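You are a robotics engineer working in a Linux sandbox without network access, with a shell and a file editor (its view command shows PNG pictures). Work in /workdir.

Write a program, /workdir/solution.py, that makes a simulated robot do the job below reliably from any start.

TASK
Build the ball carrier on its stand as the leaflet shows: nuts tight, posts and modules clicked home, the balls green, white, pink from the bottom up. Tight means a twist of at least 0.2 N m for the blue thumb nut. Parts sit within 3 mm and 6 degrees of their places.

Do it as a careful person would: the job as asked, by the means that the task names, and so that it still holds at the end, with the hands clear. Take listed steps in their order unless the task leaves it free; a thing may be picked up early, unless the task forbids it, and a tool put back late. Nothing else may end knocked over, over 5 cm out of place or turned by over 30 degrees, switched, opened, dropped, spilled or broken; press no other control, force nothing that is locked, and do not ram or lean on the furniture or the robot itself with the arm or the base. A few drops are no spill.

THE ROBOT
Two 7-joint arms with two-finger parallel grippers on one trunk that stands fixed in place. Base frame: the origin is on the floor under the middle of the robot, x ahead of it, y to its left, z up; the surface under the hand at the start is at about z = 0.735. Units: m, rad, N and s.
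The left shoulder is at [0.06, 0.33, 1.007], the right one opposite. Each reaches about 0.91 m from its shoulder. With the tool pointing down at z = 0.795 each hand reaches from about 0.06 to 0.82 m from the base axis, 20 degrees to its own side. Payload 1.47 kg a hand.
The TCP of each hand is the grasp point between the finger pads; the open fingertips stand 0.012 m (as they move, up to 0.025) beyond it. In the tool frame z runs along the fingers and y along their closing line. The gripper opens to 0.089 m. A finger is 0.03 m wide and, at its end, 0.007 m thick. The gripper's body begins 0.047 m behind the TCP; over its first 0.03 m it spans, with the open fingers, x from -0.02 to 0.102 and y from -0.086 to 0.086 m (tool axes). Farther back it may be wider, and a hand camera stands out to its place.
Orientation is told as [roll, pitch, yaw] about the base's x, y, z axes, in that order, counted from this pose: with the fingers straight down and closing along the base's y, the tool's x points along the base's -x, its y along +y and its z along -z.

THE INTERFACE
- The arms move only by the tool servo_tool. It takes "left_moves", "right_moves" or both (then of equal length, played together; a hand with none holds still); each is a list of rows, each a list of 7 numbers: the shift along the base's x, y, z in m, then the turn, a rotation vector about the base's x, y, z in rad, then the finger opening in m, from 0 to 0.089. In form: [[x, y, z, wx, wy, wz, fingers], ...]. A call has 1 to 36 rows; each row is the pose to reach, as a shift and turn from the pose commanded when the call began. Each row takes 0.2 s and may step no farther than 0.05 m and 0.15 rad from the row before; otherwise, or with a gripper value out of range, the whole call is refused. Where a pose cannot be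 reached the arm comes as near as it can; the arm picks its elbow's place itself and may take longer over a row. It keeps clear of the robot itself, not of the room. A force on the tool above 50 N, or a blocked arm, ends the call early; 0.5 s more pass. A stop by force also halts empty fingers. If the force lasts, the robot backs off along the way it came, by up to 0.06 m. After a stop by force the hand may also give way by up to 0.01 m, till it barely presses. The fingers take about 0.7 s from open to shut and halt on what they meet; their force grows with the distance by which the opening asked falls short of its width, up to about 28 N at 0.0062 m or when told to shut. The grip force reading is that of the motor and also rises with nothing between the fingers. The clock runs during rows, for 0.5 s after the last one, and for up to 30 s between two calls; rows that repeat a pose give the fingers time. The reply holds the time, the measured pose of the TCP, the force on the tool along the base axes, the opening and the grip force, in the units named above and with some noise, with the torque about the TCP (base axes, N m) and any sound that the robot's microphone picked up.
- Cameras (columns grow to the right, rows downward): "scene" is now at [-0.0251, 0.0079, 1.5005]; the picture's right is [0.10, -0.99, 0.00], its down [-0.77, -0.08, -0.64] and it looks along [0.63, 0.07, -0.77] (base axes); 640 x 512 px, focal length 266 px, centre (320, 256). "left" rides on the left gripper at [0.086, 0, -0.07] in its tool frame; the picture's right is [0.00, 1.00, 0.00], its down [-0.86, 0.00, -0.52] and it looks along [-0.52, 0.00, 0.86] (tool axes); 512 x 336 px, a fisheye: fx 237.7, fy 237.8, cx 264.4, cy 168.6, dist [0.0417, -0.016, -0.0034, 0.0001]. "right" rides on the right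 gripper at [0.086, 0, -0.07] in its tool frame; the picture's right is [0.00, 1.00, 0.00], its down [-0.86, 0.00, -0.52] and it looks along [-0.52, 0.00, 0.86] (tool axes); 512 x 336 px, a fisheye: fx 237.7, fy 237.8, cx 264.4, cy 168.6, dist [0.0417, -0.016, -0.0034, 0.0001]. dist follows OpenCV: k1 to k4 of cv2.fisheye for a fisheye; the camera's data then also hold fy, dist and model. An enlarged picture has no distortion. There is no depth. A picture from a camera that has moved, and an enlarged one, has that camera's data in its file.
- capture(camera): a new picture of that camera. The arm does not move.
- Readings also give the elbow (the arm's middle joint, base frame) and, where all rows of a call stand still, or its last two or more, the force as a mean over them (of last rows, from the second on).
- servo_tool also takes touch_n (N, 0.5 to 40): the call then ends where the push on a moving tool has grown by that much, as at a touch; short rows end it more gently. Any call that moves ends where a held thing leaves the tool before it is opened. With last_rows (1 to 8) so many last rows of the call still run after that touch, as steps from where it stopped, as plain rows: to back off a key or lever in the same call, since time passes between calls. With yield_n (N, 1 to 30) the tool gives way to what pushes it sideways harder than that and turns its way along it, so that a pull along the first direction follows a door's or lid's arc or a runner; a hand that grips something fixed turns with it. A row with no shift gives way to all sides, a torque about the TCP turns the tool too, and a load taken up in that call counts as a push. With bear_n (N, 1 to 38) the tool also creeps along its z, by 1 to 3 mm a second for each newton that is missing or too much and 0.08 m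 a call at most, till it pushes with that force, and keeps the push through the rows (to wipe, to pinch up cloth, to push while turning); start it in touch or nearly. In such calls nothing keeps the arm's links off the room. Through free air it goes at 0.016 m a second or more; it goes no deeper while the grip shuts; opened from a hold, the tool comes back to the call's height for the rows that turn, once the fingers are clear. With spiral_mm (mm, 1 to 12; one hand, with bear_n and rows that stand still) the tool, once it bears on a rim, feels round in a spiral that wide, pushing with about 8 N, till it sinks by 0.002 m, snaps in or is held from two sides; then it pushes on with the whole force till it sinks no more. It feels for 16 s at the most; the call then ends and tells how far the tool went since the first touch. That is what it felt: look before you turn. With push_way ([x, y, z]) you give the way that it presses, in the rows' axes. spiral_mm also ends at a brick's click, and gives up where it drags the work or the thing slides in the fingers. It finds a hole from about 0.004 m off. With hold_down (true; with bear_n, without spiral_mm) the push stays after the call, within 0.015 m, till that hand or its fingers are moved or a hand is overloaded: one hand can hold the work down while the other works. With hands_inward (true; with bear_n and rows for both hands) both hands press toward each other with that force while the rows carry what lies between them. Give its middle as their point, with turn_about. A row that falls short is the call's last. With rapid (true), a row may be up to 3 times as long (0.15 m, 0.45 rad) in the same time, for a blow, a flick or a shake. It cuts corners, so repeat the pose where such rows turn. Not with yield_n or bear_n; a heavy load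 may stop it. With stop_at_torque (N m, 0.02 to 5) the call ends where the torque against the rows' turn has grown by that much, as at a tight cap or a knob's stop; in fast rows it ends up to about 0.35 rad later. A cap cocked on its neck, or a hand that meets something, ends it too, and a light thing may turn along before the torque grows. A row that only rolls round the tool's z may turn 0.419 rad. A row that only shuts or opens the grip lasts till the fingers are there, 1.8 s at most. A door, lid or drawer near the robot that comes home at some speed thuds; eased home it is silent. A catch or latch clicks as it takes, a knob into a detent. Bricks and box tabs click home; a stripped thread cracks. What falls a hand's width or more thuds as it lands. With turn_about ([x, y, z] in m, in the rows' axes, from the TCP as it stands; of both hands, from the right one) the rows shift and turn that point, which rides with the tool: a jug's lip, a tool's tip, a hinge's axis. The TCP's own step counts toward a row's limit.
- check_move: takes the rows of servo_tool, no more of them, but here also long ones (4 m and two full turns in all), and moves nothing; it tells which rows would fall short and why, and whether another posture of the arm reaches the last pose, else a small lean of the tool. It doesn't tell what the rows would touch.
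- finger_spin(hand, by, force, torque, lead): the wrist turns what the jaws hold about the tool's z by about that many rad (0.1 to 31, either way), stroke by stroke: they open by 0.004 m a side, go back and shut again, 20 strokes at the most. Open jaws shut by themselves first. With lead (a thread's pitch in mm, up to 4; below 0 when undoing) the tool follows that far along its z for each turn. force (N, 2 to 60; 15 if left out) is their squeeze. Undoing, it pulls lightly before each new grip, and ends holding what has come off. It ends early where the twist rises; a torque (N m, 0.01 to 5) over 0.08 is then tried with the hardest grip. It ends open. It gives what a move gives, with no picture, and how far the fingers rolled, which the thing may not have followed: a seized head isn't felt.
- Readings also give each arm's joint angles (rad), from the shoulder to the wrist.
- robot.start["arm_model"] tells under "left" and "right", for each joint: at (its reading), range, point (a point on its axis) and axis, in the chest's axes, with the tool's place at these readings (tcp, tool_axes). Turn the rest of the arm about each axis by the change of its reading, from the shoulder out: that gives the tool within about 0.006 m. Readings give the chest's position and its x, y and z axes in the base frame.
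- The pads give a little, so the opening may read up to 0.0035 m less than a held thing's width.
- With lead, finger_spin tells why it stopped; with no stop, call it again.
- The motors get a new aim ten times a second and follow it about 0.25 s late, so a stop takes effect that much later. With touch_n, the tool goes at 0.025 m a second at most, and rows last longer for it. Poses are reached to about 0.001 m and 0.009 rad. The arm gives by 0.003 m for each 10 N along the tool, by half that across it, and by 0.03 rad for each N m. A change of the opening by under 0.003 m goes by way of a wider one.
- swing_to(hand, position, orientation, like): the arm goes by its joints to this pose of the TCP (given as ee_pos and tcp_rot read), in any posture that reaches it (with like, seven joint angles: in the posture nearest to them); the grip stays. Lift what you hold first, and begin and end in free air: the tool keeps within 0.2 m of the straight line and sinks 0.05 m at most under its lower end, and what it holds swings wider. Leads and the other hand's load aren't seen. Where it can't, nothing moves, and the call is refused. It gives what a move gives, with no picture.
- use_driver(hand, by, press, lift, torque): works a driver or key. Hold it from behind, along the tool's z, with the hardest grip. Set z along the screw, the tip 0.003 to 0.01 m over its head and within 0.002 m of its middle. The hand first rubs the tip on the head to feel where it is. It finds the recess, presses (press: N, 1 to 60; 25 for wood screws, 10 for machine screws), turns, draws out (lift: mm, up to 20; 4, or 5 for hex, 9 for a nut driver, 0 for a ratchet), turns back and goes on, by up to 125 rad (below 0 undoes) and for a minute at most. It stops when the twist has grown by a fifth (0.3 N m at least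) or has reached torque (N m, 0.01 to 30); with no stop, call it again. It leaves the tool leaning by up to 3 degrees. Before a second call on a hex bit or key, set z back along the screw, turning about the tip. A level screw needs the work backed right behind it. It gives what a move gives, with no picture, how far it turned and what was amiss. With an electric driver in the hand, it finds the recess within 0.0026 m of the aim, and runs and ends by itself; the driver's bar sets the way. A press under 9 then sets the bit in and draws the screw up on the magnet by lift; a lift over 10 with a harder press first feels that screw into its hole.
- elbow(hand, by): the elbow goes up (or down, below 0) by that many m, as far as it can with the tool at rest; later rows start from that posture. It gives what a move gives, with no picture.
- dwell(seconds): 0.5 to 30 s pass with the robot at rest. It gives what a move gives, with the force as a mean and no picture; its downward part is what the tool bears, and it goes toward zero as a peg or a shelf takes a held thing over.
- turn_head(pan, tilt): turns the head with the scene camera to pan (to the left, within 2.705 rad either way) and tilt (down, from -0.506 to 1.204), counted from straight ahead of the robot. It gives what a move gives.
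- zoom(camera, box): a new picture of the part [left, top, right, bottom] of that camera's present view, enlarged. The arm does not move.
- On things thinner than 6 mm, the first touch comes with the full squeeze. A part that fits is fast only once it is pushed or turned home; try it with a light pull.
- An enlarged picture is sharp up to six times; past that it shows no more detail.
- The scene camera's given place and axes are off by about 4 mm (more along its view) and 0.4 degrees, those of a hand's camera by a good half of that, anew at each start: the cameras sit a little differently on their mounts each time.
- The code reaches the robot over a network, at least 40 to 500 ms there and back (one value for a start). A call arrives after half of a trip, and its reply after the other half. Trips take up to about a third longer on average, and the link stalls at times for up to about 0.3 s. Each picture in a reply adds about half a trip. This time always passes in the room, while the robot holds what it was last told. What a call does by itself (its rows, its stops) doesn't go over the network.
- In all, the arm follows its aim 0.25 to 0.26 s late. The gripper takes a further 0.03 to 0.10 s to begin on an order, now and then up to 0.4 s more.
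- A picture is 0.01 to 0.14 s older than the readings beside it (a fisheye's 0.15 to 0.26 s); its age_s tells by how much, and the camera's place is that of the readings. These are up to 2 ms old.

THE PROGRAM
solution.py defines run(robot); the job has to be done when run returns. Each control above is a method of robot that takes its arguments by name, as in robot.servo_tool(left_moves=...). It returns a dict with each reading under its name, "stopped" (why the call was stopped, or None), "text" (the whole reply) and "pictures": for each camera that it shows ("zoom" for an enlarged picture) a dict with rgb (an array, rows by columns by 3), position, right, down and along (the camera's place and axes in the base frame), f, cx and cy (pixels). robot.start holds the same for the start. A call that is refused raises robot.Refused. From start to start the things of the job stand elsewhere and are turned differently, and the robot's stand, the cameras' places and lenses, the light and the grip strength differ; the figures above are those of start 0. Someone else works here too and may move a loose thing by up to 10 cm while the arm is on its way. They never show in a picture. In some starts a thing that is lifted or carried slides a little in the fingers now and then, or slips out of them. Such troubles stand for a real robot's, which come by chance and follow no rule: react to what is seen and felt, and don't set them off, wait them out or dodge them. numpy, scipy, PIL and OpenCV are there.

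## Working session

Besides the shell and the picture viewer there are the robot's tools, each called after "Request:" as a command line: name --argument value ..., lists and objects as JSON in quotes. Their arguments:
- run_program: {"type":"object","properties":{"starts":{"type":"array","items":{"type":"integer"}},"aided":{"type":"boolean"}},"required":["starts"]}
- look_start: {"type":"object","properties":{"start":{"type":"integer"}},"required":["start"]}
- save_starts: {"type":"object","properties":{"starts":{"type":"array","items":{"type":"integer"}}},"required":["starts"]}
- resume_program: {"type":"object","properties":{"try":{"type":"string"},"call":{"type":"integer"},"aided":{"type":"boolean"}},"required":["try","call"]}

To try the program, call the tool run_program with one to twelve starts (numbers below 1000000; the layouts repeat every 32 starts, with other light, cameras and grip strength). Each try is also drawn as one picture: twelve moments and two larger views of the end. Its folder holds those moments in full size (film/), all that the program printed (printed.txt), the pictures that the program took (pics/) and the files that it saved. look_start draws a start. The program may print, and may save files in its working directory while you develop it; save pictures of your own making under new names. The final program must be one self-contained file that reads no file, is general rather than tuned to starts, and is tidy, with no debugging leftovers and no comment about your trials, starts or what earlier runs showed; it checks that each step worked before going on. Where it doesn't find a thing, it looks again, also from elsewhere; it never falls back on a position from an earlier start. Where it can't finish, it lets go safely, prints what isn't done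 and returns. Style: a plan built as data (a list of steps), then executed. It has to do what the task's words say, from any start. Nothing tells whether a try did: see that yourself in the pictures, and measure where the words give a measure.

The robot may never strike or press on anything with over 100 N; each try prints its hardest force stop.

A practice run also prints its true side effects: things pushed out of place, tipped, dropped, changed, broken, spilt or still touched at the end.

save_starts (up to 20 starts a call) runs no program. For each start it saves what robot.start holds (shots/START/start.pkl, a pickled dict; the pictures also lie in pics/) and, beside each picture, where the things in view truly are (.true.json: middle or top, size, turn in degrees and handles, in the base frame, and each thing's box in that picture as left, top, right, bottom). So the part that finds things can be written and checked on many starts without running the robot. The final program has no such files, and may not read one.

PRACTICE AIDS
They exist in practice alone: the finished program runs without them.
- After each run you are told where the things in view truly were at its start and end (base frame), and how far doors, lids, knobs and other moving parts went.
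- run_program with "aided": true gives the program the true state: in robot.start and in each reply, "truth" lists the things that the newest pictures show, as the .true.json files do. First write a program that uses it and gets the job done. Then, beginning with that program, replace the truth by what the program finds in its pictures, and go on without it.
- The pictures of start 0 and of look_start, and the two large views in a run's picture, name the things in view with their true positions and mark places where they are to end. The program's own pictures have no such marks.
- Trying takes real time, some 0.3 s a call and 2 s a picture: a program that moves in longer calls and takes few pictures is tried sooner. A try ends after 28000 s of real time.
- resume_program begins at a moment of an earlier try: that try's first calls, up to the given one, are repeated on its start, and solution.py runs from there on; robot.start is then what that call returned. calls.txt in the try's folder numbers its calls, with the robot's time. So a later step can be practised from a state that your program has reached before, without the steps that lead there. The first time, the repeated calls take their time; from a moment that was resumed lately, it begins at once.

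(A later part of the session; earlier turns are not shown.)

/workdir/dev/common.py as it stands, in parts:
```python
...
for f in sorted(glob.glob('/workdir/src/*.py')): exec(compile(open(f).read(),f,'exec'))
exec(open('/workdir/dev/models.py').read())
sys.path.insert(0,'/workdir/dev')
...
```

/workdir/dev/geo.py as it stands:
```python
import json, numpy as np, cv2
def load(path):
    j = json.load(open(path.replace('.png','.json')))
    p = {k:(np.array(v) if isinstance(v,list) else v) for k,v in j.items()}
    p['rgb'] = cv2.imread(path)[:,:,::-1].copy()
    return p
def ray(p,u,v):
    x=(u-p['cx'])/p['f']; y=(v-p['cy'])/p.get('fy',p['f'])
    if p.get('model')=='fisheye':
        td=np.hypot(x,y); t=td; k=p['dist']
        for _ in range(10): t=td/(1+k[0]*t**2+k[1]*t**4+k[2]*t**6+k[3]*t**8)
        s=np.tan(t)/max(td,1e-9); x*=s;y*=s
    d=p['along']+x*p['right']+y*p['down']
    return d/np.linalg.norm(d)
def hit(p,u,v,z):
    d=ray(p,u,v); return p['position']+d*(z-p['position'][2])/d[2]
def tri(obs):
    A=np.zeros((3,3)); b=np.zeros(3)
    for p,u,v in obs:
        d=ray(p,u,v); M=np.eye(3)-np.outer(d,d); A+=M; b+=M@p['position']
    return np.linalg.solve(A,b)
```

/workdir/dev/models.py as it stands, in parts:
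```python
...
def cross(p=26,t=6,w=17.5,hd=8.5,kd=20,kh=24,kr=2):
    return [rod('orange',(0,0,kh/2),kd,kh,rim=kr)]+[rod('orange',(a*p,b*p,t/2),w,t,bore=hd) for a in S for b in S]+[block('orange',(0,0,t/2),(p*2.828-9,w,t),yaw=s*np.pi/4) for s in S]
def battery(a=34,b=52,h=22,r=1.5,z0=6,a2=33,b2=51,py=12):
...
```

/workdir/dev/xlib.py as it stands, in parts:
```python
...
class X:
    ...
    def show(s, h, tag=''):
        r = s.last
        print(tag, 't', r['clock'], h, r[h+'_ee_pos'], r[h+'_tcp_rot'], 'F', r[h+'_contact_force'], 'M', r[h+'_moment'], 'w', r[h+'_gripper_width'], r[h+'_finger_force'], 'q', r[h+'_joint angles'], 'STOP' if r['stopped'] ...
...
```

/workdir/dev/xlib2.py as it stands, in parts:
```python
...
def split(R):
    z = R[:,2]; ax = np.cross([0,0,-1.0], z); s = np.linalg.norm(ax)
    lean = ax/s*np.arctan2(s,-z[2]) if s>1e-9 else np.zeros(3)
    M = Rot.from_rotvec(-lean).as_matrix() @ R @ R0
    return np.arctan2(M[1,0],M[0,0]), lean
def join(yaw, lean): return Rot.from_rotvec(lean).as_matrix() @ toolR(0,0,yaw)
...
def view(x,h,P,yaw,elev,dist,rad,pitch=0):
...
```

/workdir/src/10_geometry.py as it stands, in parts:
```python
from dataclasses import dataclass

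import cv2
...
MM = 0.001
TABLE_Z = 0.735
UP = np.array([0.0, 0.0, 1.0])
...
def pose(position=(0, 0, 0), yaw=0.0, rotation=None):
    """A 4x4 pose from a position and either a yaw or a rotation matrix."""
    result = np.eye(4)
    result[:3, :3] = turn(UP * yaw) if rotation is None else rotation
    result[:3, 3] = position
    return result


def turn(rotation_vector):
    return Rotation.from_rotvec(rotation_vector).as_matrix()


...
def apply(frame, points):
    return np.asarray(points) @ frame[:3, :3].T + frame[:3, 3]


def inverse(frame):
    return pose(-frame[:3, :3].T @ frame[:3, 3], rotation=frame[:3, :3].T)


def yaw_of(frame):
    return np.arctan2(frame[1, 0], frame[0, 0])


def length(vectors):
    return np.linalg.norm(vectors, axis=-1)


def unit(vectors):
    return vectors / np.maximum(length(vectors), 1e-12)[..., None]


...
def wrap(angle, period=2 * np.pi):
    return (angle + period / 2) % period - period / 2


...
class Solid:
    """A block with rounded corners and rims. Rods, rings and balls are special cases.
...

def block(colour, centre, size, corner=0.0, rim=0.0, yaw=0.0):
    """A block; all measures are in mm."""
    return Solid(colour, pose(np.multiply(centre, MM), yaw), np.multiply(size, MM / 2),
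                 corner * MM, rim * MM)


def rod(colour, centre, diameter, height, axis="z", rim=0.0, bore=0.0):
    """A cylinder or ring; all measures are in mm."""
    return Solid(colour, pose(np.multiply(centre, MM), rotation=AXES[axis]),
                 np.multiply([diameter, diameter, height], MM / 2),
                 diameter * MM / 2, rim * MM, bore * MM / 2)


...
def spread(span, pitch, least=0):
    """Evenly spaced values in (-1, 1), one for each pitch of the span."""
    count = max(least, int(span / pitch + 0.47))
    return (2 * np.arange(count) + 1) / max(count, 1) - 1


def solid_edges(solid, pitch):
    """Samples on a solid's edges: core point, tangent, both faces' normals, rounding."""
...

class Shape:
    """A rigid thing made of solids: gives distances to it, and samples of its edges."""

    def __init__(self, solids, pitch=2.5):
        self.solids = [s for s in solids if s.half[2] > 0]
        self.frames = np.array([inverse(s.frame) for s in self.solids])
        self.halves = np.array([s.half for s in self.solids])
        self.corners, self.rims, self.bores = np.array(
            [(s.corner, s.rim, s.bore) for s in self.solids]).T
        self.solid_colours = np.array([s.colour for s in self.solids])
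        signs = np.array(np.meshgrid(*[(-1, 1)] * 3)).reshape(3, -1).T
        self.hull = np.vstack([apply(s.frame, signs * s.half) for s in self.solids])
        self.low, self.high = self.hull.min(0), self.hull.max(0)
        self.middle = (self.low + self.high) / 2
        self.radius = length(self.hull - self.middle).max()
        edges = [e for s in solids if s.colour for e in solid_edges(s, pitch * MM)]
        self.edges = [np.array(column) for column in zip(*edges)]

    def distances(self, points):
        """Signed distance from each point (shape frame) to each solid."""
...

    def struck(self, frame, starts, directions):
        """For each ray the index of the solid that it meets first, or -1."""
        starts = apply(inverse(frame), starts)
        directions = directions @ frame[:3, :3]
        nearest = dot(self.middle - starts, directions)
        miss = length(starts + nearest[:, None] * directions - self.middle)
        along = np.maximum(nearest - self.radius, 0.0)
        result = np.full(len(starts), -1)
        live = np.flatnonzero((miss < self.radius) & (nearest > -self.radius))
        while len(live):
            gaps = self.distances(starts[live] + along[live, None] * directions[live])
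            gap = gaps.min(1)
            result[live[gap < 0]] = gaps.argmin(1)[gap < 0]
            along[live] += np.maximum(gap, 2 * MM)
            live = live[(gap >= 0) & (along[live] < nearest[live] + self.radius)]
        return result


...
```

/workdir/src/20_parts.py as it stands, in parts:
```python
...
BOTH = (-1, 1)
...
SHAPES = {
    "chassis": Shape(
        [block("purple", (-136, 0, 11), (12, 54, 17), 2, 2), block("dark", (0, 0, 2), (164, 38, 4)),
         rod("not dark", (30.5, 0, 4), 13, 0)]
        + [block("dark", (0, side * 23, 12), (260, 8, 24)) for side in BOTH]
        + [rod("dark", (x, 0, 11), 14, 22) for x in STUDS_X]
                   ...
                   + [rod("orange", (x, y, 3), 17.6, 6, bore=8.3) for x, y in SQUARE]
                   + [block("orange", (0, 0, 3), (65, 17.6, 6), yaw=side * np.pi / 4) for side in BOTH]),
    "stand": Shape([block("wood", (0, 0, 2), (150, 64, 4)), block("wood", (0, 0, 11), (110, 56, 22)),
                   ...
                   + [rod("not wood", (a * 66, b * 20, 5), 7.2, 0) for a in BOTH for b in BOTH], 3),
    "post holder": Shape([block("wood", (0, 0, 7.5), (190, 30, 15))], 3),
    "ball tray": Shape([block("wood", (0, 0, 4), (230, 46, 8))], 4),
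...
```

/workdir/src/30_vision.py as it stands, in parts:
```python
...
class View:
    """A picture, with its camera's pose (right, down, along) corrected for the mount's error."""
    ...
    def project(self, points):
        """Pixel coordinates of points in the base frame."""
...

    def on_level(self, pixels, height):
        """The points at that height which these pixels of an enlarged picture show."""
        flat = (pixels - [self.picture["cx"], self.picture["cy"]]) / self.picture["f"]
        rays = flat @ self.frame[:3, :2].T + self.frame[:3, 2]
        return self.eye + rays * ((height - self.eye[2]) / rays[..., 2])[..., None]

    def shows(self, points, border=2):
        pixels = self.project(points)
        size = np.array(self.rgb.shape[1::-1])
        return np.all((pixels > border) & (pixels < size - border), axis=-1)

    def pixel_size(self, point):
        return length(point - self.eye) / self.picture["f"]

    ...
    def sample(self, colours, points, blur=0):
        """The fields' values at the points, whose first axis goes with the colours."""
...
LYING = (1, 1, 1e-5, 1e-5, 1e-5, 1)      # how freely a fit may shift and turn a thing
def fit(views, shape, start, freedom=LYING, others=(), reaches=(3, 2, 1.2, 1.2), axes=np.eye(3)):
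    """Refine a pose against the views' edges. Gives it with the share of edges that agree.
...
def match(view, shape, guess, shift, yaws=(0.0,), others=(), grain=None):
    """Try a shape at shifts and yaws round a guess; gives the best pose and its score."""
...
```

View /tmp/m.png

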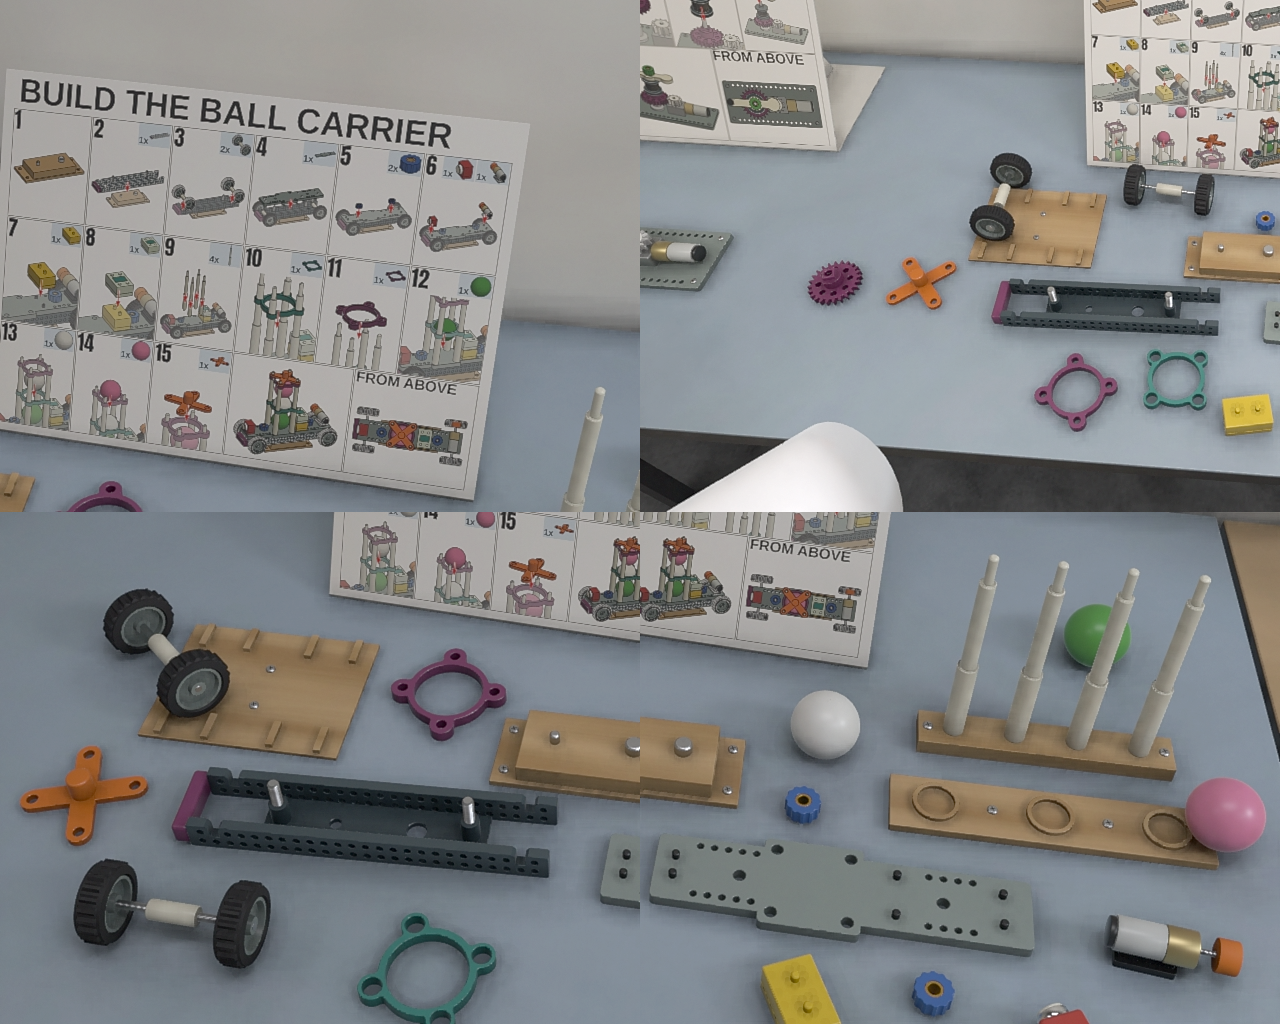

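```bash
cd /workdir && python - <<'E'
import sys; sys.path.insert(0,'dev')
from geo import *
np.set_printoptions(precision=1,suppress=True)
a=load('runs/003_start0/pics/005_zoom.png'); b=load('runs/003_start0/pics/010_zoom.png'); c=load('runs/003_start0/pics/011_zoom.png')
BR=hit(a,473,499,0.736); BL=hit(b,330,83,0.736); print('BR',BR*1e3,'BL',BL*1e3,np.linalg.norm(BR-BL))
e=(BL-BR)/np.linalg.norm(BL-BR)
for name,px,B in (('TR',(529,123),BR),('TL',(7,69),BL)):
    d=ray(a,*px); t=((B-a['position'])@e)/(d@e); T=a['position']+t*d; print(name,T*1e3,(T-B)*1e3,np.linalg.norm(T-B))
for z in np.arange(0.92,1.02,0.01): print(round(z,2),hit(a,529,123,z)*1e3,hit(a,7,69,z)*1e3,np.linalg.norm(hit(a,529,123,z)-hit(a,7,69,z))*1e3)
print('wheel tray',[hit(b,u,v-512,0.739)*1e3 for u,v in ((139,735),(337,755),(379,645))])
print('ribs',[hit(b,u,v-512,0.743)*1e3 for u,v in ((171,716),(160,737),(212,720),(202,741),(275,727),(267,747),(323,731),(316,752),(211,625),(202,642),(359,641),(353,658))])
print('ball tray',[hit(c,u-640,v-512,0.739)*1e3 for u,v in ((892,776),(889,826),(1217,864))])
print('rings',[hit(c,u-640,v-512,0.743)*1e3 for u,v in ((935,802),(1051,815),(1166,828),(1027,813),(1075,818),(1032,813))])
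print('holder',[hit(c,u-640,v-512,0.750)*1e3 for u,v in ((919,712),(916,737),(1175,768),(1171,740))])
print('stand',[hit(c,u-640,v-512,0.739)*1e3 for u,v in ((745,739),(739,804))],[hit(b,u,v-512,0.739)*1e3 for u,v in ((504,718),(490,781))])
E
```

```text
BR [737.2 -59.9 736. ] BL [759.8 357.6 736. ] 0.41810047204063827
TR [887.1 -68.  995.8] [149.8  -8.1 259.8] 0.3000481425265379
TL [912.2 349.3 994.3] [152.4  -8.3 258.3] 0.3000454953236922
0.92 [1020.5  -79.9  920. ] [1046.3  397.8  920. ] 478.3756698621223
0.93 [1002.9  -78.3  930. ] [1028.3  391.3  930. ] 470.2799570534893
0.94 [985.3 -76.8 940. ] [1010.2  384.7  940. ] 462.18424424485625
0.95 [967.7 -75.2 950. ] [992.2 378.2 950. ] 454.08853143622326
0.96 [950.1 -73.6 960. ] [974.2 371.7 960. ] 445.9928186275904
0.97 [932.5 -72.1 970. ] [956.1 365.2 970. ] 437.89710581895736
0.98 [914.9 -70.5 980. ] [938.1 358.7 980. ] 429.8013930103243
0.99 [897.3 -69.  990. ] [920.1 352.1 990. ] 421.7056802016914
1.0 [ 879.7  -67.4 1000. ] [ 902.   345.6 1000. ] 413.6099673930585
1.01 [ 862.1  -65.8 1010. ] [ 884.   339.1 1010. ] 405.5142545844254
wheel tray [array([582.7, 455.7, 739. ]), array([586.3, 299. , 739. ]), array([704.7, 298.6, 739. ])]
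ribs [array([601.7, 436.5, 743. ]), array([580.1, 436.7, 743. ]), array([602.5, 403.5, 743. ]), array([581.1, 403.5, 743. ]), array([603. , 352.9, 743. ]), array([582.8, 352.4, 743. ]), array([604.6, 315.1, 743. ]), array([583.6, 314.1, 743. ]), array([702.7, 441.8, 743. ]), array([682.6, 442. , 743. ]), array([703. , 314.7, 743. ]), array([683.5, 314.1, 743. ])]
ball tray [array([623.2, -81.1, 739. ]), array([576.5, -79.4, 739. ]), array([ 577.9, -308.3,  739. ])]
rings [array([ 600.2, -111.9,  743. ]), array([ 600.9, -194.9,  743. ]), array([ 601.4, -275.6,  743. ]), array([ 600.1, -177.8,  743. ]), array([ 600.7, -211.8,  743. ]), array([ 600.6, -181.4,  743. ])]
holder [array([680.7, -99.7, 750. ]), array([654.8, -97.3, 750. ]), array([ 653.1, -287.3,  750. ]), array([ 680.6, -288.2,  750. ])]
stand [array([642.9,  31. , 739. ]), array([580.1,  29.7, 739. ])] [array([641.8, 181. , 739. ]), array([579.1, 179. , 739. ])]
```

```bash
cd /workdir && python - <<'E'
import re
p='src/10_geometry.py'; s=open(p).read()
s=s.replace('''def block(colour, centre, size, corner=0.0, rim=0.0, yaw=0.0):
    """A block; all measures are in mm."""
    return Solid(colour, pose(np.multiply(centre, MM), yaw), np.multiply(size, MM / 2),
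                 corner * MM, rim * MM)''','''def block(colour, centre, size, corner=0.0, rim=0.0, degrees=(0, 0, 0)):
    """A block, turned by a rotation vector in degrees; all other measures are in mm."""
    return Solid(colour, pose(np.multiply(centre, MM), rotation=turn(np.radians(degrees))),
                 np.multiply(size, MM / 2), corner * MM, rim * MM)''')
open(p,'w').write(s)
p='src/20_parts.py'; s=open(p).read()
s=s.replace('yaw=side * np.pi / 4','degrees=UP * side * 45')
i=s.index('    "post holder"')
s=s[:i]+'''    "post holder": Shape([block("wood", (0, 0, 7.5), (190, 27, 15))], 3),
    "ball tray": Shape([block("wood", (0, 0, 2), (230, 46, 4))]
                       + [rod("wood", (x, 0, 6), 34, 4, bore=27) for x in (-82, 0, 82)], 4),
    "wheel tray": Shape([block("wood", (0, 0, 2), (157, 120, 4))]
                        + [block("wood", (x, side * 50, 6), (5, 22, 4))
                           for x in (-63, -25, 25, 63) for side in BOTH], 4),
    "gear": Shape([rod("purple", (0, 0, 5), 62, 10), rod("purple", (0, 0, 13), 22, 26)], 3),
    "leaflet": Shape([block("white", (76, 0, 131), (2, 420, 300), degrees=(0, 30, 0)),
                      block("", (112, 0, 60), (80, 410, 120))], 8),
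}

# How often a thing looks the same in a full turn; 0 for one that is round.
FOLDS = {"chassis": 1, "deck": 1, "headlamp": 1, "motor": 1, "stand": 1, "leaflet": 1,
         "wheelset": 2, "battery": 2, "receiver": 2, "post holder": 2, "ball tray": 2, "wheel tray": 2,
         "teal frame": 4, "purple frame": 4, "cross": 4}
'''
open(p,'w').write(s)
p='dev/models.py'; s=open(p).read(); s=s.replace('yaw=s*np.pi/4','degrees=UP*s*45'); open(p,'w').write(s)
E
cat > src/35_search.py <<'E'
def stitched(left, right):
    """One picture from two overlapping enlargements of the same view."""
    offset = left["cx"] - right["cx"]
    height, width = left["rgb"].shape[:2]
    rgb = cv2.warpAffine(right["rgb"].astype(np.float32), np.float32([[1, 0, offset], [0, 1, 0]]),
                         (int(width + offset), height), flags=cv2.INTER_CUBIC)
    overlap = slice(int(offset) + 2, width)
    rgb *= left["rgb"][:, overlap].mean() / rgb[:, overlap].mean()
    seam = int(width + offset) // 2
    rgb[:, :seam] = left["rgb"][:, :seam]
    return dict(left, rgb=np.clip(rgb, 0, 255))


def level_grid(centre, half_spans, grain):
    xs, ys = (np.arange(-int(half / grain), int(half / grain) + 1) * grain for half in half_spans)
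    return centre + np.stack(np.meshgrid(xs, ys, [0.0], indexing="ij"), -1)[:, :, 0]


def stencils(view, shape, frame, grain):
    """For each colour, where a shape shows it and where it should end, on the level of its middle."""
    patch = level_grid(apply(frame, shape.middle), [1.3 * shape.radius + 4 * grain] * 2, grain)
    rays = unit(patch - view.eye).reshape(-1, 3)
    struck = shape.struck(frame, np.broadcast_to(view.eye, rays.shape), rays).reshape(patch.shape[:2])
    insides = {colour: (struck >= 0) & (shape.solid_colours[struck] == colour)
               for colour in set(shape.solid_colours) if colour and not colour.startswith("not ")}
    rims = {colour: (cv2.dilate(inside.astype(np.uint8), np.ones((7, 7))) > 0) & (struck < 0)
            for colour, inside in insides.items()}
    inner, outer = (max(1, sum(mask.sum() for mask in masks.values())) for masks in (insides, rims))
    return {colour: (insides[colour] / inner - 0.8 * rims[colour] / outer).astype(np.float32)
            for colour in insides}


def search(view, shape, folds, centre, half_spans, others=(), count=4):
    """The likeliest poses of a shape lying in an area, best first, each with a score from 0 to 1."""
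    grain = float(np.clip(shape.radius / 14, 2 * MM, 8 * MM))
    centre = np.array([*centre[:2], TABLE_Z])
    grid = level_grid(centre + UP * shape.middle[2], half_spans, grain)
    pitch = np.pi / (8 if shape.radius < 0.06 else 20)
    yaws = np.arange(0, 2 * np.pi / folds, pitch) if folds else [0.0]
    fields, scores = {}, []
    for yaw in yaws:
        total = 0
        for colour, stencil in stencils(view, shape, pose(centre, yaw), grain).items():
            if colour not in fields:
                fields[colour] = view.sample(np.full(len(grid), colour), grid, 1) * view.shows(grid)
            total = total + cv2.filter2D(fields[colour], -1, stencil, borderType=cv2.BORDER_CONSTANT)
        scores.append(total)
    best_yaw, scores = np.argmax(scores, 0), np.max(scores, 0)
    found = []
    for _ in range(count):
        cell = np.unravel_index(scores.argmax(), scores.shape)
        if scores[cell] < 0.1:
            break
        yaw = yaws[best_yaw[cell]]
        tries = []
        for flip in (0, np.pi) if folds == 1 else (0,):
            guess = pose(grid[cell] - turn(UP * (yaw + flip)) @ shape.middle, yaw + flip)
            guess = match(view, shape, guess, 4 * grain, pitch * spread(1, 1, 5) if folds else [0], others)[0]
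            reach = max(view.pixel_size(centre) / MM, 0.8)
            tries.append(fit([view], shape, guess, LYING, others, np.array([3, 2, 1.5]) * reach))
        frame, share = max(tries, key=lambda tried: tried[1])
        found.append((frame, share, float(scores[cell])))
        scores[length(grid - grid[cell]) < max(0.02, 0.35 * shape.radius)] = 0
    return sorted(found, key=lambda one: -one[1] * one[2])
E
cat > dev/t6.py <<'E'
exec(open('/workdir/dev/common.py').read())
import time
files=sorted(glob.glob('/workdir/runs/00[89]_start*/scene.pkl'),key=lambda f:int(f.split('start')[1].split('/')[0]))
D={int(f.split('start')[1].split('/')[0]):pickle.load(open(f,'rb')) for f in files}
NAMES={'cart chassis':'chassis','wheelset':'wheelset','cart deck':'deck','teal rack frame':'teal frame','purple rack frame':'purple frame','green cargo ball':'green ball','white cargo ball':'white ball','pink cargo ball':'pink ball','rack cross':'cross','blue thumb nut':'nut','drive motor':'motor','battery block':'battery','receiver block':'receiver','headlamp':'headlamp'}
def truth(k):
    T={}
    for t in json.load(open(f'/workdir/shots/{k%32}/pics/000_scene.true.json'))['things']: T.setdefault(NAMES.get(t['name'],t['name']),[]).append(t)
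    return T
import json
if __name__=='__main__':
  for k in map(int,sys.argv[2].split(',')) if len(sys.argv)>2 else D:
    d=D[k]; v=View(stitched(*d['tiles'])); T=truth(k)
    for n in sys.argv[1].split(','):
        t0=time.time(); sh=SHAPES[n]
        F=search(v,sh,FOLDS.get(n,0),[0.58,0.08],[0.36,0.6])
        out=[]
        for fr,share,sc in F:
            c=apply(fr,sh.middle)
            if n in T:
                e=min(T[n],key=lambda t:length(c[:2]-t['centre'][:2])); err=length(c[:2]-e['centre'][:2])*1e3
                out.append('%s%.2f/%.2f e%.0f y%.0f'%('*' if err<20 else '',share,sc,err,np.degrees(wrap(yaw_of(fr)-np.radians(e['yaw']),2*np.pi/max(1,FOLDS.get(n,1000))))))
            else: out.append('%.2f/%.2f (%.0f %.0f y%.0f)'%(share,sc,fr[0,3]*1e3,fr[1,3]*1e3,np.degrees(yaw_of(fr))))
        print(k,n,' | '.join(out),'%.1fs'%(time.time()-t0))
E
python dev/t6.py "stand,post holder,ball tray,wheel tray,leaflet,gear,chassis,deck,wheelset,nut,headlamp,motor,battery,receiver,teal frame,purple frame,cross,green ball,white ball,pink ball" 0,3
```

```text
0 stand 0.96/0.89 (611 105 y-90) | 0.33/0.61 (660 331 y180) | 0.27/0.64 (918 -453 y90) | 0.12/0.59 (628 348 y-35) 3.4s
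0 post holder 0.88/0.73 (669 -194 y90) | 0.49/0.66 (591 -174 y90) | 0.46/0.62 (591 -193 y90) | 0.42/0.59 (682 394 y90) 0.7s
0 ball tray 0.59/0.87 (601 -194 y90) | 0.48/0.66 (601 -177 y90) | 0.43/0.61 (601 -203 y90) | 0.42/0.59 (678 -215 y90) 0.8s
0 wheel tray 0.87/0.78 (646 378 y90) | 0.48/0.62 (646 368 y90) | 0.45/0.62 (909 -456 y90) | 0.37/0.56 (640 101 y90) 0.8s
0 leaflet 0.56/0.58 (741 63 y-3) | 0.35/0.57 (756 322 y-3) | 0.23/0.60 (930 483 y171) | 0.19/0.66 (930 -260 y-172) 2.2s
0 gear 0.56/0.72 (533 608 y-0) | 0.56/0.29 (533 608 y-0) | 0.56/0.28 (533 608 y-0) | 0.56/0.26 (533 608 y0) 0.7s
0 chassis *0.79/0.74 e13 y-1 | 0.27/0.63 e393 y-3 | 0.23/0.58 e330 y177 | 0.23/0.55 e317 y177 3.4s
0 deck *0.81/0.80 e13 y0 | *0.34/0.60 e20 y0 | 0.15/0.59 e415 y178 | 0.13/0.56 e443 y4 2.8s
0 wheelset *0.99/0.68 e12 y-1 | *0.51/0.56 e10 y-2 | 0.29/0.49 e62 y75 | 0.23/0.48 e34 y55 1.5s
0 nut *0.77/0.57 e12 y-0 | *0.73/0.58 e13 y-0 | 0.12/0.20 e31 y-0 | 0.11/0.18 e30 y-0 0.7s
0 headlamp *0.78/0.66 e13 y2 | *0.40/0.48 e12 y-32 | 0.37/0.34 e21 y119 | 0.32/0.28 e23 y147 2.3s
0 motor *0.79/0.66 e14 y-2 | 0.24/0.44 e660 y-147 | 0.19/0.43 e738 y-163 | 0.15/0.43 e292 y-76 3.3s
0 battery *0.87/0.79 e12 y-2 | *0.74/0.43 e12 y-3 | 0.44/0.42 e24 y0 | 0.21/0.26 e473 y60 1.2s
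0 receiver *0.95/0.60 e12 y0 | 0.40/0.51 e362 y81 | 0.25/0.56 e269 y50 | 0.21/0.57 e696 y-6 1.3s
0 teal frame *0.96/0.65 e12 y-0 | 0.27/0.21 e61 y-0 | 0.27/0.18 e43 y-0 | 0.25/0.18 e60 y-0 0.6s
0 purple frame *0.69/0.68 e14 y-1 | 0.21/0.21 e405 y-6 | 0.19/0.22 e63 y0 | 0.19/0.22 e41 y-2 0.7s
0 cross *0.78/0.75 e11 y-0 | *0.21/0.35 e19 y45 | 0.17/0.38 e31 y44 | 0.17/0.35 e34 y-44 0.8s
0 green ball *0.55/0.54 e17 y0 | *0.52/0.35 e17 y0 | *0.54/0.33 e17 y0 | *0.54/0.29 e17 y0 0.2s
0 white ball *1.00/0.82 e13 y0 | 0.36/0.54 e290 y0 | 0.27/0.53 e86 y-0 | 0.22/0.56 e474 y0 0.2s
0 pink ball *0.88/0.79 e10 y-0 | *0.88/0.45 e10 y-0 | *0.88/0.38 e10 y0 | *0.88/0.27 e10 y-0 0.3s
3 stand 0.89/0.89 (528 63 y-90) | 0.35/0.64 (533 343 y-90) | 0.30/0.63 (581 343 y90) | 0.30/0.62 (549 380 y0) 1.9s
3 post holder 0.63/0.75 (586 -236 y90) | 0.62/0.59 (586 -236 y90) | 0.51/0.65 (522 -217 y90) | 0.48/0.65 (508 -252 y90) 0.6s
3 ball tray 0.59/0.89 (518 -237 y90) | 0.41/0.66 (518 -229 y90) | 0.43/0.62 (595 -220 y90) | 0.39/0.61 (518 -256 y90) 0.8s
3 wheel tray 0.56/0.88 (561 339 y90) | 0.51/0.56 (812 -479 y0) | 0.43/0.56 (359 -480 y-180) | 0.39/0.60 (580 358 y0) 0.9s
3 leaflet 0.18/0.65 (942 -354 y178) | 0.08/0.68 (890 519 y-175) | 0.09/0.55 (759 190 y1) | 0.07/0.59 (711 291 y1) 2.0s
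3 gear 0.51/0.68 (450 571 y0) | 0.51/0.26 (450 571 y0) | 0.15/0.24 (445 333 y0) | 0.14/0.24 (448 555 y-0) 0.3s
3 chassis *0.88/0.63 e5 y0 | *0.71/0.48 e11 y-180 | 0.49/0.46 e27 y0 | 0.09/0.42 e316 y111 2.7s
3 deck *0.83/0.78 e5 y-0 | 0.12/0.71 e808 y-178 | 0.11/0.72 e593 y-178 | 0.11/0.67 e750 y2 2.4s
3 wheelset *0.93/0.68 e6 y-0 | *0.82/0.71 e5 y0 | *0.93/0.39 e6 y-0 | 0.20/0.39 e101 y-38 1.6s
3 nut *0.77/0.56 e5 y-0 | *0.77/0.56 e5 y0 | *0.09/0.13 e14 y-0 | *0.08/0.13 e13 y-0 0.4s
3 headlamp *0.76/0.68 e5 y1 | *0.34/0.47 e10 y-62 | *0.35/0.26 e4 y89 | *0.25/0.23 e10 y120 1.8s
3 motor *0.68/0.62 e6 y0 | 0.11/0.43 e235 y113 | 0.05/0.51 e208 y31 | 0.05/0.44 e220 y33 3.5s
3 battery *0.94/0.78 e5 y-0 | *0.94/0.42 e5 y-0 | *0.94/0.41 e5 y-0 | *0.34/0.32 e10 y-90 1.0s
3 receiver *0.89/0.58 e5 y0 | 0.25/0.63 e83 y-86 | 0.18/0.67 e1027 y70 | 0.12/0.68 e660 y-20 1.1s
3 teal frame *0.85/0.60 e6 y-0 | 0.30/0.22 e56 y-0 | *0.35/0.17 e9 y5 | 0.20/0.20 e47 y0 0.8s
3 purple frame *0.96/0.73 e5 y0 | 0.26/0.25 e46 y-0 | 0.25/0.25 e56 y-0 | 0.22/0.23 e331 y29 0.8s
3 cross *0.95/0.62 e5 y0 | 0.21/0.35 e26 y45 | *0.14/0.35 e19 y31 | 0.12/0.36 e26 y33 0.9s
3 green ball *0.77/0.75 e5 y0 | *0.77/0.37 e5 y0 | *0.73/0.33 e5 y0 | *0.73/0.31 e5 y0 0.2s
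3 white ball *1.00/0.77 e5 y-0 | 0.31/0.62 e884 y0 | 0.31/0.62 e939 y0 | 0.20/0.61 e979 y-0 0.2s
3 pink ball *0.83/0.78 e6 y0 | *0.83/0.36 e6 y0 | *0.83/0.34 e6 y0 | *0.83/0.30 e6 y0 0.3s
```

```bash
cd /workdir && python - <<'E'
p='src/10_geometry.py'; s=open(p).read()
s=s.replace('from dataclasses import dataclass\n','from dataclasses import dataclass, replace\nfrom functools import cached_property, lru_cache\n')
s=s.replace('''class Shape:
    """A rigid thing made of solids: gives distances to it, and samples of its edges."""

    def __init__(self, solids, pitch=2.5):
''','''def solid_skin(solid, pitch):
    """Points all over a solid's outside."""
    lines = [np.linspace(-half, half, int(2 * half / pitch) + 2) for half in solid.half]
    points = np.stack(np.meshgrid(*lines), -1).reshape(-1, 3)
    points = points[np.any(np.abs(points) >= solid.half, 1)]
    for rounding, axes in ((solid.corner, [1, 1, 0]), (solid.rim, [1, 1, 1])):
        core = np.where(axes, np.clip(points, rounding - solid.half, solid.half - rounding), points)
        points = core + unit(points - core) * np.minimum(length(points - core), rounding)[:, None]
    return apply(solid.frame, points[length(points[:, :2]) >= solid.bore])


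class Shape:
    """A rigid thing made of solids: gives distances to it, and samples of its edges and skin."""

    def __init__(self, solids, pitch=2.5):
        self.pitch = pitch * MM
''')
s=s.replace('''for e in solid_edges(s, pitch * MM)]
        self.edges = [np.array(column) for column in zip(*edges)]
''','''for e in solid_edges(s, self.pitch)]
        self.edges = [np.array(column) for column in zip(*edges)]

    @cached_property
    def skin(self):
        return np.vstack([solid_skin(solid, max(self.pitch, 4 * MM)) for solid in self.solids])
''')
s=s.replace('''    def struck(self, frame''','''    def gap(self, frame, points, enough):
        """The distance to the nearest of the points, told only up to what is enough."""
        local = apply(inverse(frame), points)
        near = local[np.all((local > self.low - enough) & (local < self.high + enough), 1)]
        return self.distances(near).min(initial=enough)

    def struck(self, frame''')
open(p,'w').write(s)

p='src/35_search.py'; s=open(p).read()
i=s.index('def search(')
s=s[:i]+'''def search(view, name, centre, half_spans, others=(), count=4):
    """The likeliest poses of a thing lying in an area, best first, each with a score from 0 to 1."""
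    shape, folds = SHAPES[name], FOLDS.get(name, 0)
    grain = float(np.clip(shape.radius / 14, 2 * MM, 8 * MM))
    centre = np.array([*centre[:2], TABLE_Z])
    grid = level_grid(centre + UP * shape.middle[2], half_spans, grain)
    open_to_view = view.shows(grid) & ~view.covered(grid, others)
    pitch = np.pi / (8 if shape.radius < 0.06 else 20)
    yaws = np.arange(0, 2 * np.pi / folds, pitch) if folds else [0.0]
    fields, scores = {}, []
    for yaw in yaws:
        total = 0
        for colour, stencil in stencils(view, shape, pose(centre, yaw), grain).items():
            if colour not in fields:
                fields[colour] = view.sample(np.full(len(grid), colour), grid, 1) * open_to_view
            total = total + cv2.filter2D(fields[colour], -1, stencil, borderType=cv2.BORDER_CONSTANT)
        scores.append(total)
    best_yaw, scores = np.argmax(scores, 0), np.max(scores, 0)
    peaks = np.argwhere((scores >= cv2.dilate(scores, np.ones((11, 11)))) & (scores > 0.12))
    found = []
    for cell in sorted(map(tuple, peaks), key=lambda cell: -scores[cell])[:count]:
        tries = []
        for yaw in yaws[best_yaw[cell]] + np.array([0, np.pi] if folds == 1 else [0]):
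            guess = pose(grid[cell] - turn(UP * yaw) @ shape.middle, yaw)
            tries.append(locate(view, name, guess, 4 * grain, pitch, others))
        frame, share = max(tries, key=lambda tried: tried[1])
        found.append((frame, float(np.sqrt(share * scores[cell]))))
    return sorted(found, key=lambda one: -one[1])


def locate(view, name, guess, shift, angle, others=(), freedom=LYING):
    """The pose of a thing that lies within that shift and angle of a guess, and how well it fits."""
    shape = SHAPES[name]
    yaws = angle * spread(1, 1, 5) if name in FOLDS else [0]
    guess = match(view, shape, guess, shift, yaws, others)[0]
    reach = max(view.pixel_size(guess[:3, 3]) / MM, 0.8)
    return fit([view], shape, guess, freedom, others, np.array([3.5, 2.2, 1.5, 1.5]) * reach)
'''
open(p,'w').write(s)

p='src/30_vision.py'; s=open(p).read()
s=s.replace('''    def pixel_size(self''','''    def covered(self, points, others):
        """Which of the points fall on the other things in the picture."""
        mask = np.zeros(self.rgb.shape[:2], np.uint8)
        for shape, frame in others:
            for solid in shape.solids:
                skin = apply(frame, solid_skin(solid, max(solid.half) / 3))
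                if not solid.bore and self.shows(skin).any():
                    cv2.fillConvexPoly(mask, cv2.convexHull(self.project(skin).astype(np.int32)), 1)
        return cv2.remap(mask, self.project(points).astype(np.float32), None, cv2.INTER_NEAREST) > 0

    def pixel_size(self''')
s=s.replace('''
    def on_level(self, pixels, height):
        """The points at that height which these pixels of an enlarged picture show."""
        flat = (pixels - [self.picture["cx"], self.picture["cy"]]) / self.picture["f"]
        rays = flat @ self.frame[:3, :2].T + self.frame[:3, 2]
        return self.eye + rays * ((height - self.eye[2]) / rays[..., 2])[..., None]
''','')
open(p,'w').write(s)
E
cat > dev/t7.py <<'E'
exec(open('/workdir/dev/t6.py').read().split("if __name__")[0])
ks=list(map(int,sys.argv[1].split(','))) if len(sys.argv)>1 else list(D)
for k in ks:
    t0=time.time(); v=View(stitched(*D[k]['tiles'])); T=truth(k)
    st=search(v,'stand',[0.58,0.08],[0.36,0.6])
    stand=st[0][0]; line=['stand %.2f/%.2f (%.0f %.0f %.0f)'%(st[0][1],st[1][1],stand[0,3]*1e3,stand[1,3]*1e3,np.degrees(yaw_of(stand)))]
    others=[]
    for dy in (0.045,0.82):
        fr,sh=locate(v,'leaflet',pose(stand[:3,3]+[0.14,dy,0]),0.08,0.2)
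        fr,sh=locate(v,'leaflet',fr,0.02,0.04)
        line.append('leaf %.2f (%.0f %.0f %.0f)'%(sh,*((fr-stand)[:2,3]*1e3),np.degrees(yaw_of(fr)))); others.append((SHAPES['leaflet'],fr))
    for n in ('post holder','ball tray','wheel tray','gear'):
        F=search(v,n,stand[:3,3],[0.3,0.62],others); fr=F[0][0]
        line.append('%s %.2f/%.2f (%.0f %.0f %.0f)'%(n,F[0][1],F[1][1] if len(F)>1 else 0,*((fr-stand)[:2,3]*1e3),np.degrees(yaw_of(fr))))
        if n=='post holder': others+=[(SHAPES['post'],fr@pose([x*MM,0,0.015])) for x in (-69,-23,23,69)]
    print(k,' '.join(line)); line=[]
    for n in "chassis,deck,wheelset,teal frame,purple frame,cross,green ball,white ball,pink ball,battery,receiver,motor,headlamp,nut".split(','):
        F=search(v,n,stand[:3,3]+[0,0.03,0],[0.33,0.56],others); s=''
        if n not in T: T[n]=[dict(centre=[0,0],yaw=0)]
        for fr,sc in F[:len(T[n])+1]:
            c=apply(fr,SHAPES[n].middle); e=min(T[n],key=lambda t:length(c[:2]-t['centre'][:2])); err=length(c[:2]-e['centre'][:2])*1e3
            ye=abs(np.degrees(wrap(yaw_of(fr)-np.radians(e['yaw']),2*np.pi/FOLDS.get(n,1000))))
            s+=' %s%.2f'%('*' if err<22 and ye<6 else '' ,sc)
        line.append(n[:7]+s)
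    print('   ',' |'.join(line),'%.0fs'%(time.time()-t0),flush=True)
E
(python dev/t7.py 0,1,2,3,4,5,6,7 > /tmp/a.txt 2>&1 &  python dev/t7.py 9,11,13,14,15,17,18,50 > /tmp/b.txt 2>&1; wait); cat /tmp/a.txt /tmp/b.txt
```

```text
0 stand 0.92/0.44 (611 105 -90) leaf 0.92 (135 44 -3) leaf 0.67 (148 795 -0) post holder 0.82/0.58 (58 -299 90) ball tray 0.71/0.47 (-10 -299 90) wheel tray 0.81/0.57 (35 273 90) gear 0.63/0.37 (-78 503 0)
    chassis *0.76 0.37 |deck *0.80 0.13 |wheelse *0.83 *0.55 0.38 |teal fr *0.77 0.23 |purple  *0.69 0.21 |cross *0.78 0.21 |green b *0.58 |white b *0.91 0.44 |pink ba *0.82 0.30 |battery *0.82 0.42 |receive *0.77 0.42 |motor *0.69 0.40 |headlam *0.71 0.25 |nut *0.65 *0.65 27s
1 stand 0.92/0.47 (610 207 -90) leaf 0.81 (164 80 0) leaf 0.57 (150 786 -0) post holder 0.81/0.58 (57 -299 90) ball tray 0.73/0.51 (-11 -299 90) wheel tray 0.94/0.57 (34 272 90) gear 0.61/0.22 (-76 503 -0)
    chassis *0.79 0.36 |deck *0.76 0.16 |wheelse *0.87 *0.78 0.48 |teal fr *0.74 0.25 |purple  *0.78 0.21 |cross *0.81 0.23 |green b *0.76 |white b *0.84 0.40 |pink ba *0.58 0.30 |battery *0.76 0.41 |receive *0.72 0.43 |motor *0.69 0.29 |headlam *0.66 0.33 |nut *0.69 *0.69 21s
2 stand 0.91/0.44 (574 109 -90) leaf 0.85 (132 -16 2) leaf 0.64 (144 802 0) post holder 0.74/0.57 (60 -298 90) ball tray 0.68/0.46 (-9 -299 90) wheel tray 0.74/0.50 (32 273 90) gear 0.59/0.17 (-81 501 0)
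    chassis *0.79 0.36 |deck *0.74 0.18 |wheelse *0.71 *0.65 0.34 |teal fr *0.72 0.24 |purple  *0.75 0.25 |cross *0.81 0.21 |green b *0.70 0.16 |white b *0.89 0.40 |pink ba *0.78 0.37 |battery *0.75 0.43 |receive *0.79 0.40 |motor *0.73 0.30 |headlam 0.64 0.23 |nut *0.68 *0.64 20s
3 stand 0.89/0.47 (528 63 -90) leaf 0.44 (155 -18 -4) leaf 0.60 (150 806 -0) post holder 0.69/0.58 (58 -299 90) ball tray 0.73/0.47 (-11 -300 90) wheel tray 0.71/0.50 (33 276 90) gear 0.59/0.21 (-78 508 0)
    chassis *0.75 0.40 |deck *0.80 0.26 |wheelse *0.80 *0.77 0.28 |teal fr *0.73 0.25 |purple  *0.85 0.26 |cross *0.77 0.25 |green b *0.75 0.15 |white b *0.89 0.46 |pink ba *0.82 0.26 |battery *0.85 0.36 |receive *0.71 0.39 |motor *0.66 0.32 |headlam *0.73 0.33 |nut *0.66 *0.65 19s
4 stand 0.91/0.47 (619 160 -89) leaf 0.67 (162 7 2) leaf 0.63 (140 794 1) post holder 0.78/0.57 (62 -299 91) ball tray 0.71/0.53 (-7 -300 91) wheel tray 0.95/0.58 (31 273 90) gear 0.62/0.20 (-85 500 -0)
    chassis *0.74 0.35 |deck *0.78 0.21 |wheelse *0.80 *0.69 0.34 |teal fr *0.79 0.23 |purple  *0.67 0.27 |cross *0.78 0.24 |green b *0.71 0.15 |white b *0.65 0.42 |pink ba *0.47 0.22 |battery *0.78 0.40 |receive *0.66 0.40 |motor *0.66 0.32 |headlam *0.67 0.11 |nut *0.65 *0.64 21s
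5 stand 0.92/0.53 (516 14 -90) leaf 0.62 (145 25 -1) leaf 0.65 (146 807 -0) post holder 0.71/0.58 (58 -299 90) ball tray 0.73/0.54 (-10 -301 90) wheel tray 0.74/0.45 (33 274 90) gear 0.65/0.19 (-74 513 -0)
    chassis *0.81 0.42 |deck *0.79 0.19 |wheelse *0.86 *0.70 0.40 |teal fr *0.78 0.25 |purple  *0.71 0.23 |cross *0.83 0.20 |green b *0.86 0.16 |white b *0.90 0.52 |pink ba *0.82 0.30 |battery *0.84 0.32 |receive *0.72 0.39 |motor *0.79 0.32 |headlam *0.69 0.25 |nut *0.66 *0.66 22s
6 stand 0.90/0.48 (672 55 -90) leaf 0.88 (146 4 0) leaf 0.76 (154 798 -0) post holder 0.82/0.57 (56 -298 90) ball tray 0.72/0.49 (-12 -299 90) wheel tray 0.78/0.49 (36 274 90) gear 0.63/0.19 (-77 505 0)
    chassis *0.80 0.35 |deck *0.79 0.18 |wheelse *0.67 *0.63 0.43 |teal fr *0.78 0.25 |purple  *0.68 0.21 |cross *0.82 0.24 |green b *0.59 |white b *0.79 0.46 |pink ba *0.76 0.31 |battery *0.74 0.43 |receive *0.73 0.42 |motor *0.68 0.30 |headlam *0.68 0.26 |nut *0.64 *0.63 25s
7 stand 0.91/0.36 (516 58 -89) leaf 0.81 (148 24 -1) leaf 0.58 (137 799 1) post holder 0.67/0.47 (61 -297 91) ball tray 0.59/0.49 (-7 -299 91) wheel tray 0.69/0.50 (30 273 91) gear 0.63/0.18 (-85 499 -0)
    chassis *0.76 0.42 |deck *0.77 0.20 |wheelse *0.74 *0.67 0.37 |teal fr *0.73 0.21 |purple  *0.80 0.24 |cross *0.85 0.23 |green b *0.89 |white b *0.90 0.41 |pink ba *0.80 0.34 |battery *0.86 0.35 |receive *0.73 0.42 |motor *0.63 0.28 |headlam *0.68 0.23 |nut *0.69 *0.69 24s
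9 stand 0.92/0.45 (567 119 -90) leaf 0.69 (152 4 2) leaf 0.61 (145 811 0) post holder 0.69/0.58 (59 -301 90) ball tray 0.68/0.51 (-9 -301 90) wheel tray 0.62/0.48 (32 275 90) gear 0.60/0.18 (-81 510 -0)
    chassis *0.79 0.37 |deck *0.79 0.17 |wheelse *0.77 *0.70 0.37 |teal fr *0.71 0.22 |purple  *0.74 0.25 |cross *0.75 0.20 |green b *0.90 |white b *0.79 0.46 |pink ba *0.79 0.34 |battery *0.85 0.43 |receive *0.80 0.42 |motor *0.57 0.29 |headlam *0.73 0.25 |nut *0.69 *0.66 28s
11 stand 0.93/0.51 (627 53 -91) leaf 0.72 (140 -6 1) leaf 0.74 (157 809 -1) post holder 0.79/0.56 (56 -302 89) ball tray 0.68/0.52 (-13 -301 89) wheel tray 0.73/0.50 (36 277 89) gear 0.63/0.21 (-75 509 0)
    chassis *0.78 0.35 |deck *0.79 0.18 |wheelse *0.78 *0.59 0.31 |teal fr *0.77 0.23 |purple  *0.66 0.21 |cross *0.76 0.22 |green b *0.84 0.13 |white b 0.53 *0.47 |pink ba *0.76 |battery *0.87 0.40 |receive *0.73 0.45 |motor *0.70 0.34 |headlam *0.67 0.23 |nut *0.63 *0.62 22s
13 stand 0.93/0.45 (571 152 -90) leaf 0.70 (158 -14 -2) leaf 0.57 (152 797 -0) post holder 0.68/0.57 (57 -301 90) ball tray 0.68/0.52 (-12 -300 90) wheel tray 0.72/0.46 (34 274 90) gear 0.61/0.34 (-77 506 0)
    chassis *0.83 0.37 |deck *0.80 0.15 |wheelse *0.80 *0.77 0.44 |teal fr *0.73 0.25 |purple  *0.84 0.26 |cross *0.75 0.19 |green b *0.69 |white b *0.86 0.40 |pink ba *0.81 0.35 |battery *0.85 0.42 |receive *0.78 0.37 |motor *0.73 0.31 |headlam *0.69 0.25 |nut *0.68 *0.68 19s
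14 stand 0.89/0.45 (529 174 -90) leaf 0.64 (153 -64 -3) leaf 0.45 (152 809 -0) post holder 0.73/0.55 (58 -299 90) ball tray 0.67/0.51 (-11 -300 90) wheel tray 0.71/0.53 (33 275 90) gear 0.63/0.34 (-74 515 -0)
    chassis *0.81 0.40 |deck *0.80 0.19 |wheelse *0.78 *0.76 0.31 |teal fr *0.80 0.28 |purple  *0.70 0.24 |cross *0.77 0.20 |green b *0.66 |white b *0.87 0.46 |pink ba *0.85 0.31 |battery *0.87 0.32 |receive *0.75 0.39 |motor *0.65 0.28 |headlam *0.70 0.24 |nut *0.65 *0.61 19s
15 stand 0.89/0.48 (677 118 -90) leaf 0.75 (159 -29 -4) leaf 0.73 (160 808 -1) post holder 0.81/0.56 (56 -301 89) ball tray 0.72/0.49 (-13 -301 90) wheel tray 0.66/0.48 (35 280 90) gear 0.63/0.20 (-75 515 0)
    chassis *0.80 0.36 |deck *0.81 0.20 |wheelse *0.79 0.74 0.32 |teal fr *0.77 0.24 |purple  *0.79 0.26 |cross *0.80 0.23 |green b *0.84 |white b *0.79 0.44 |pink ba *0.58 0.28 |battery *0.84 0.39 |receive 0.42 0.41 |motor *0.69 0.39 |headlam *0.64 0.31 |nut *0.71 *0.71 20s
17 stand 0.92/0.45 (585 108 -90) leaf 0.47 (148 -47 3) leaf 0.64 (153 812 -0) post holder 0.68/0.57 (58 -303 90) ball tray 0.68/0.50 (-12 -302 90) wheel tray 0.70/0.47 (34 276 90) gear 0.65/0.30 (-73 517 0)
    chassis *0.79 0.37 |deck *0.77 0.22 |wheelse *0.77 *0.76 0.46 |teal fr *0.79 0.25 |purple  *0.80 0.24 |cross *0.80 0.21 |green b *0.65 |white b *0.86 0.50 |pink ba *0.83 0.27 |battery *0.85 0.42 |receive *0.79 0.48 |motor *0.69 0.38 |headlam 0.69 0.23 |nut *0.68 *0.64 23s
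18 stand 0.90/0.46 (523 108 -90) leaf 0.59 (158 59 1) leaf 0.57 (144 797 0) post holder 0.67/0.59 (59 -300 90) ball tray 0.71/0.48 (-7 -301 91) wheel tray 0.87/0.53 (32 274 90) gear 0.59/0.20 (-77 509 0)
    chassis *0.79 0.39 |deck *0.81 0.13 |wheelse *0.82 *0.67 0.31 |teal fr *0.80 0.25 |purple  *0.83 0.25 |cross *0.86 0.21 |green b *0.88 |white b *0.69 0.45 |pink ba *0.76 |battery *0.83 0.33 |receive *0.73 0.36 |motor *0.68 0.31 |headlam *0.79 0.26 |nut *0.68 *0.67 23s
50 stand 0.87/0.47 (522 102 -90) leaf 0.75 (157 58 1) leaf 0.58 (147 796 -0) post holder 0.69/0.60 (57 -299 90) ball tray 0.75/0.48 (-9 -299 91) wheel tray 0.94/0.43 (34 271 90) gear 0.62/0.19 (-77 499 0)
    chassis *0.76 0.40 |deck *0.82 0.20 |wheelse *0.81 *0.69 0.32 |teal fr *0.81 0.25 |purple  *0.79 0.22 |cross *0.80 0.22 |green b *0.87 |white b *0.64 0.46 |pink ba *0.74 |battery *0.83 0.35 |receive *0.73 0.39 |motor *0.66 0.30 |headlam *0.80 0.27 |nut *0.66 *0.65 24s
```

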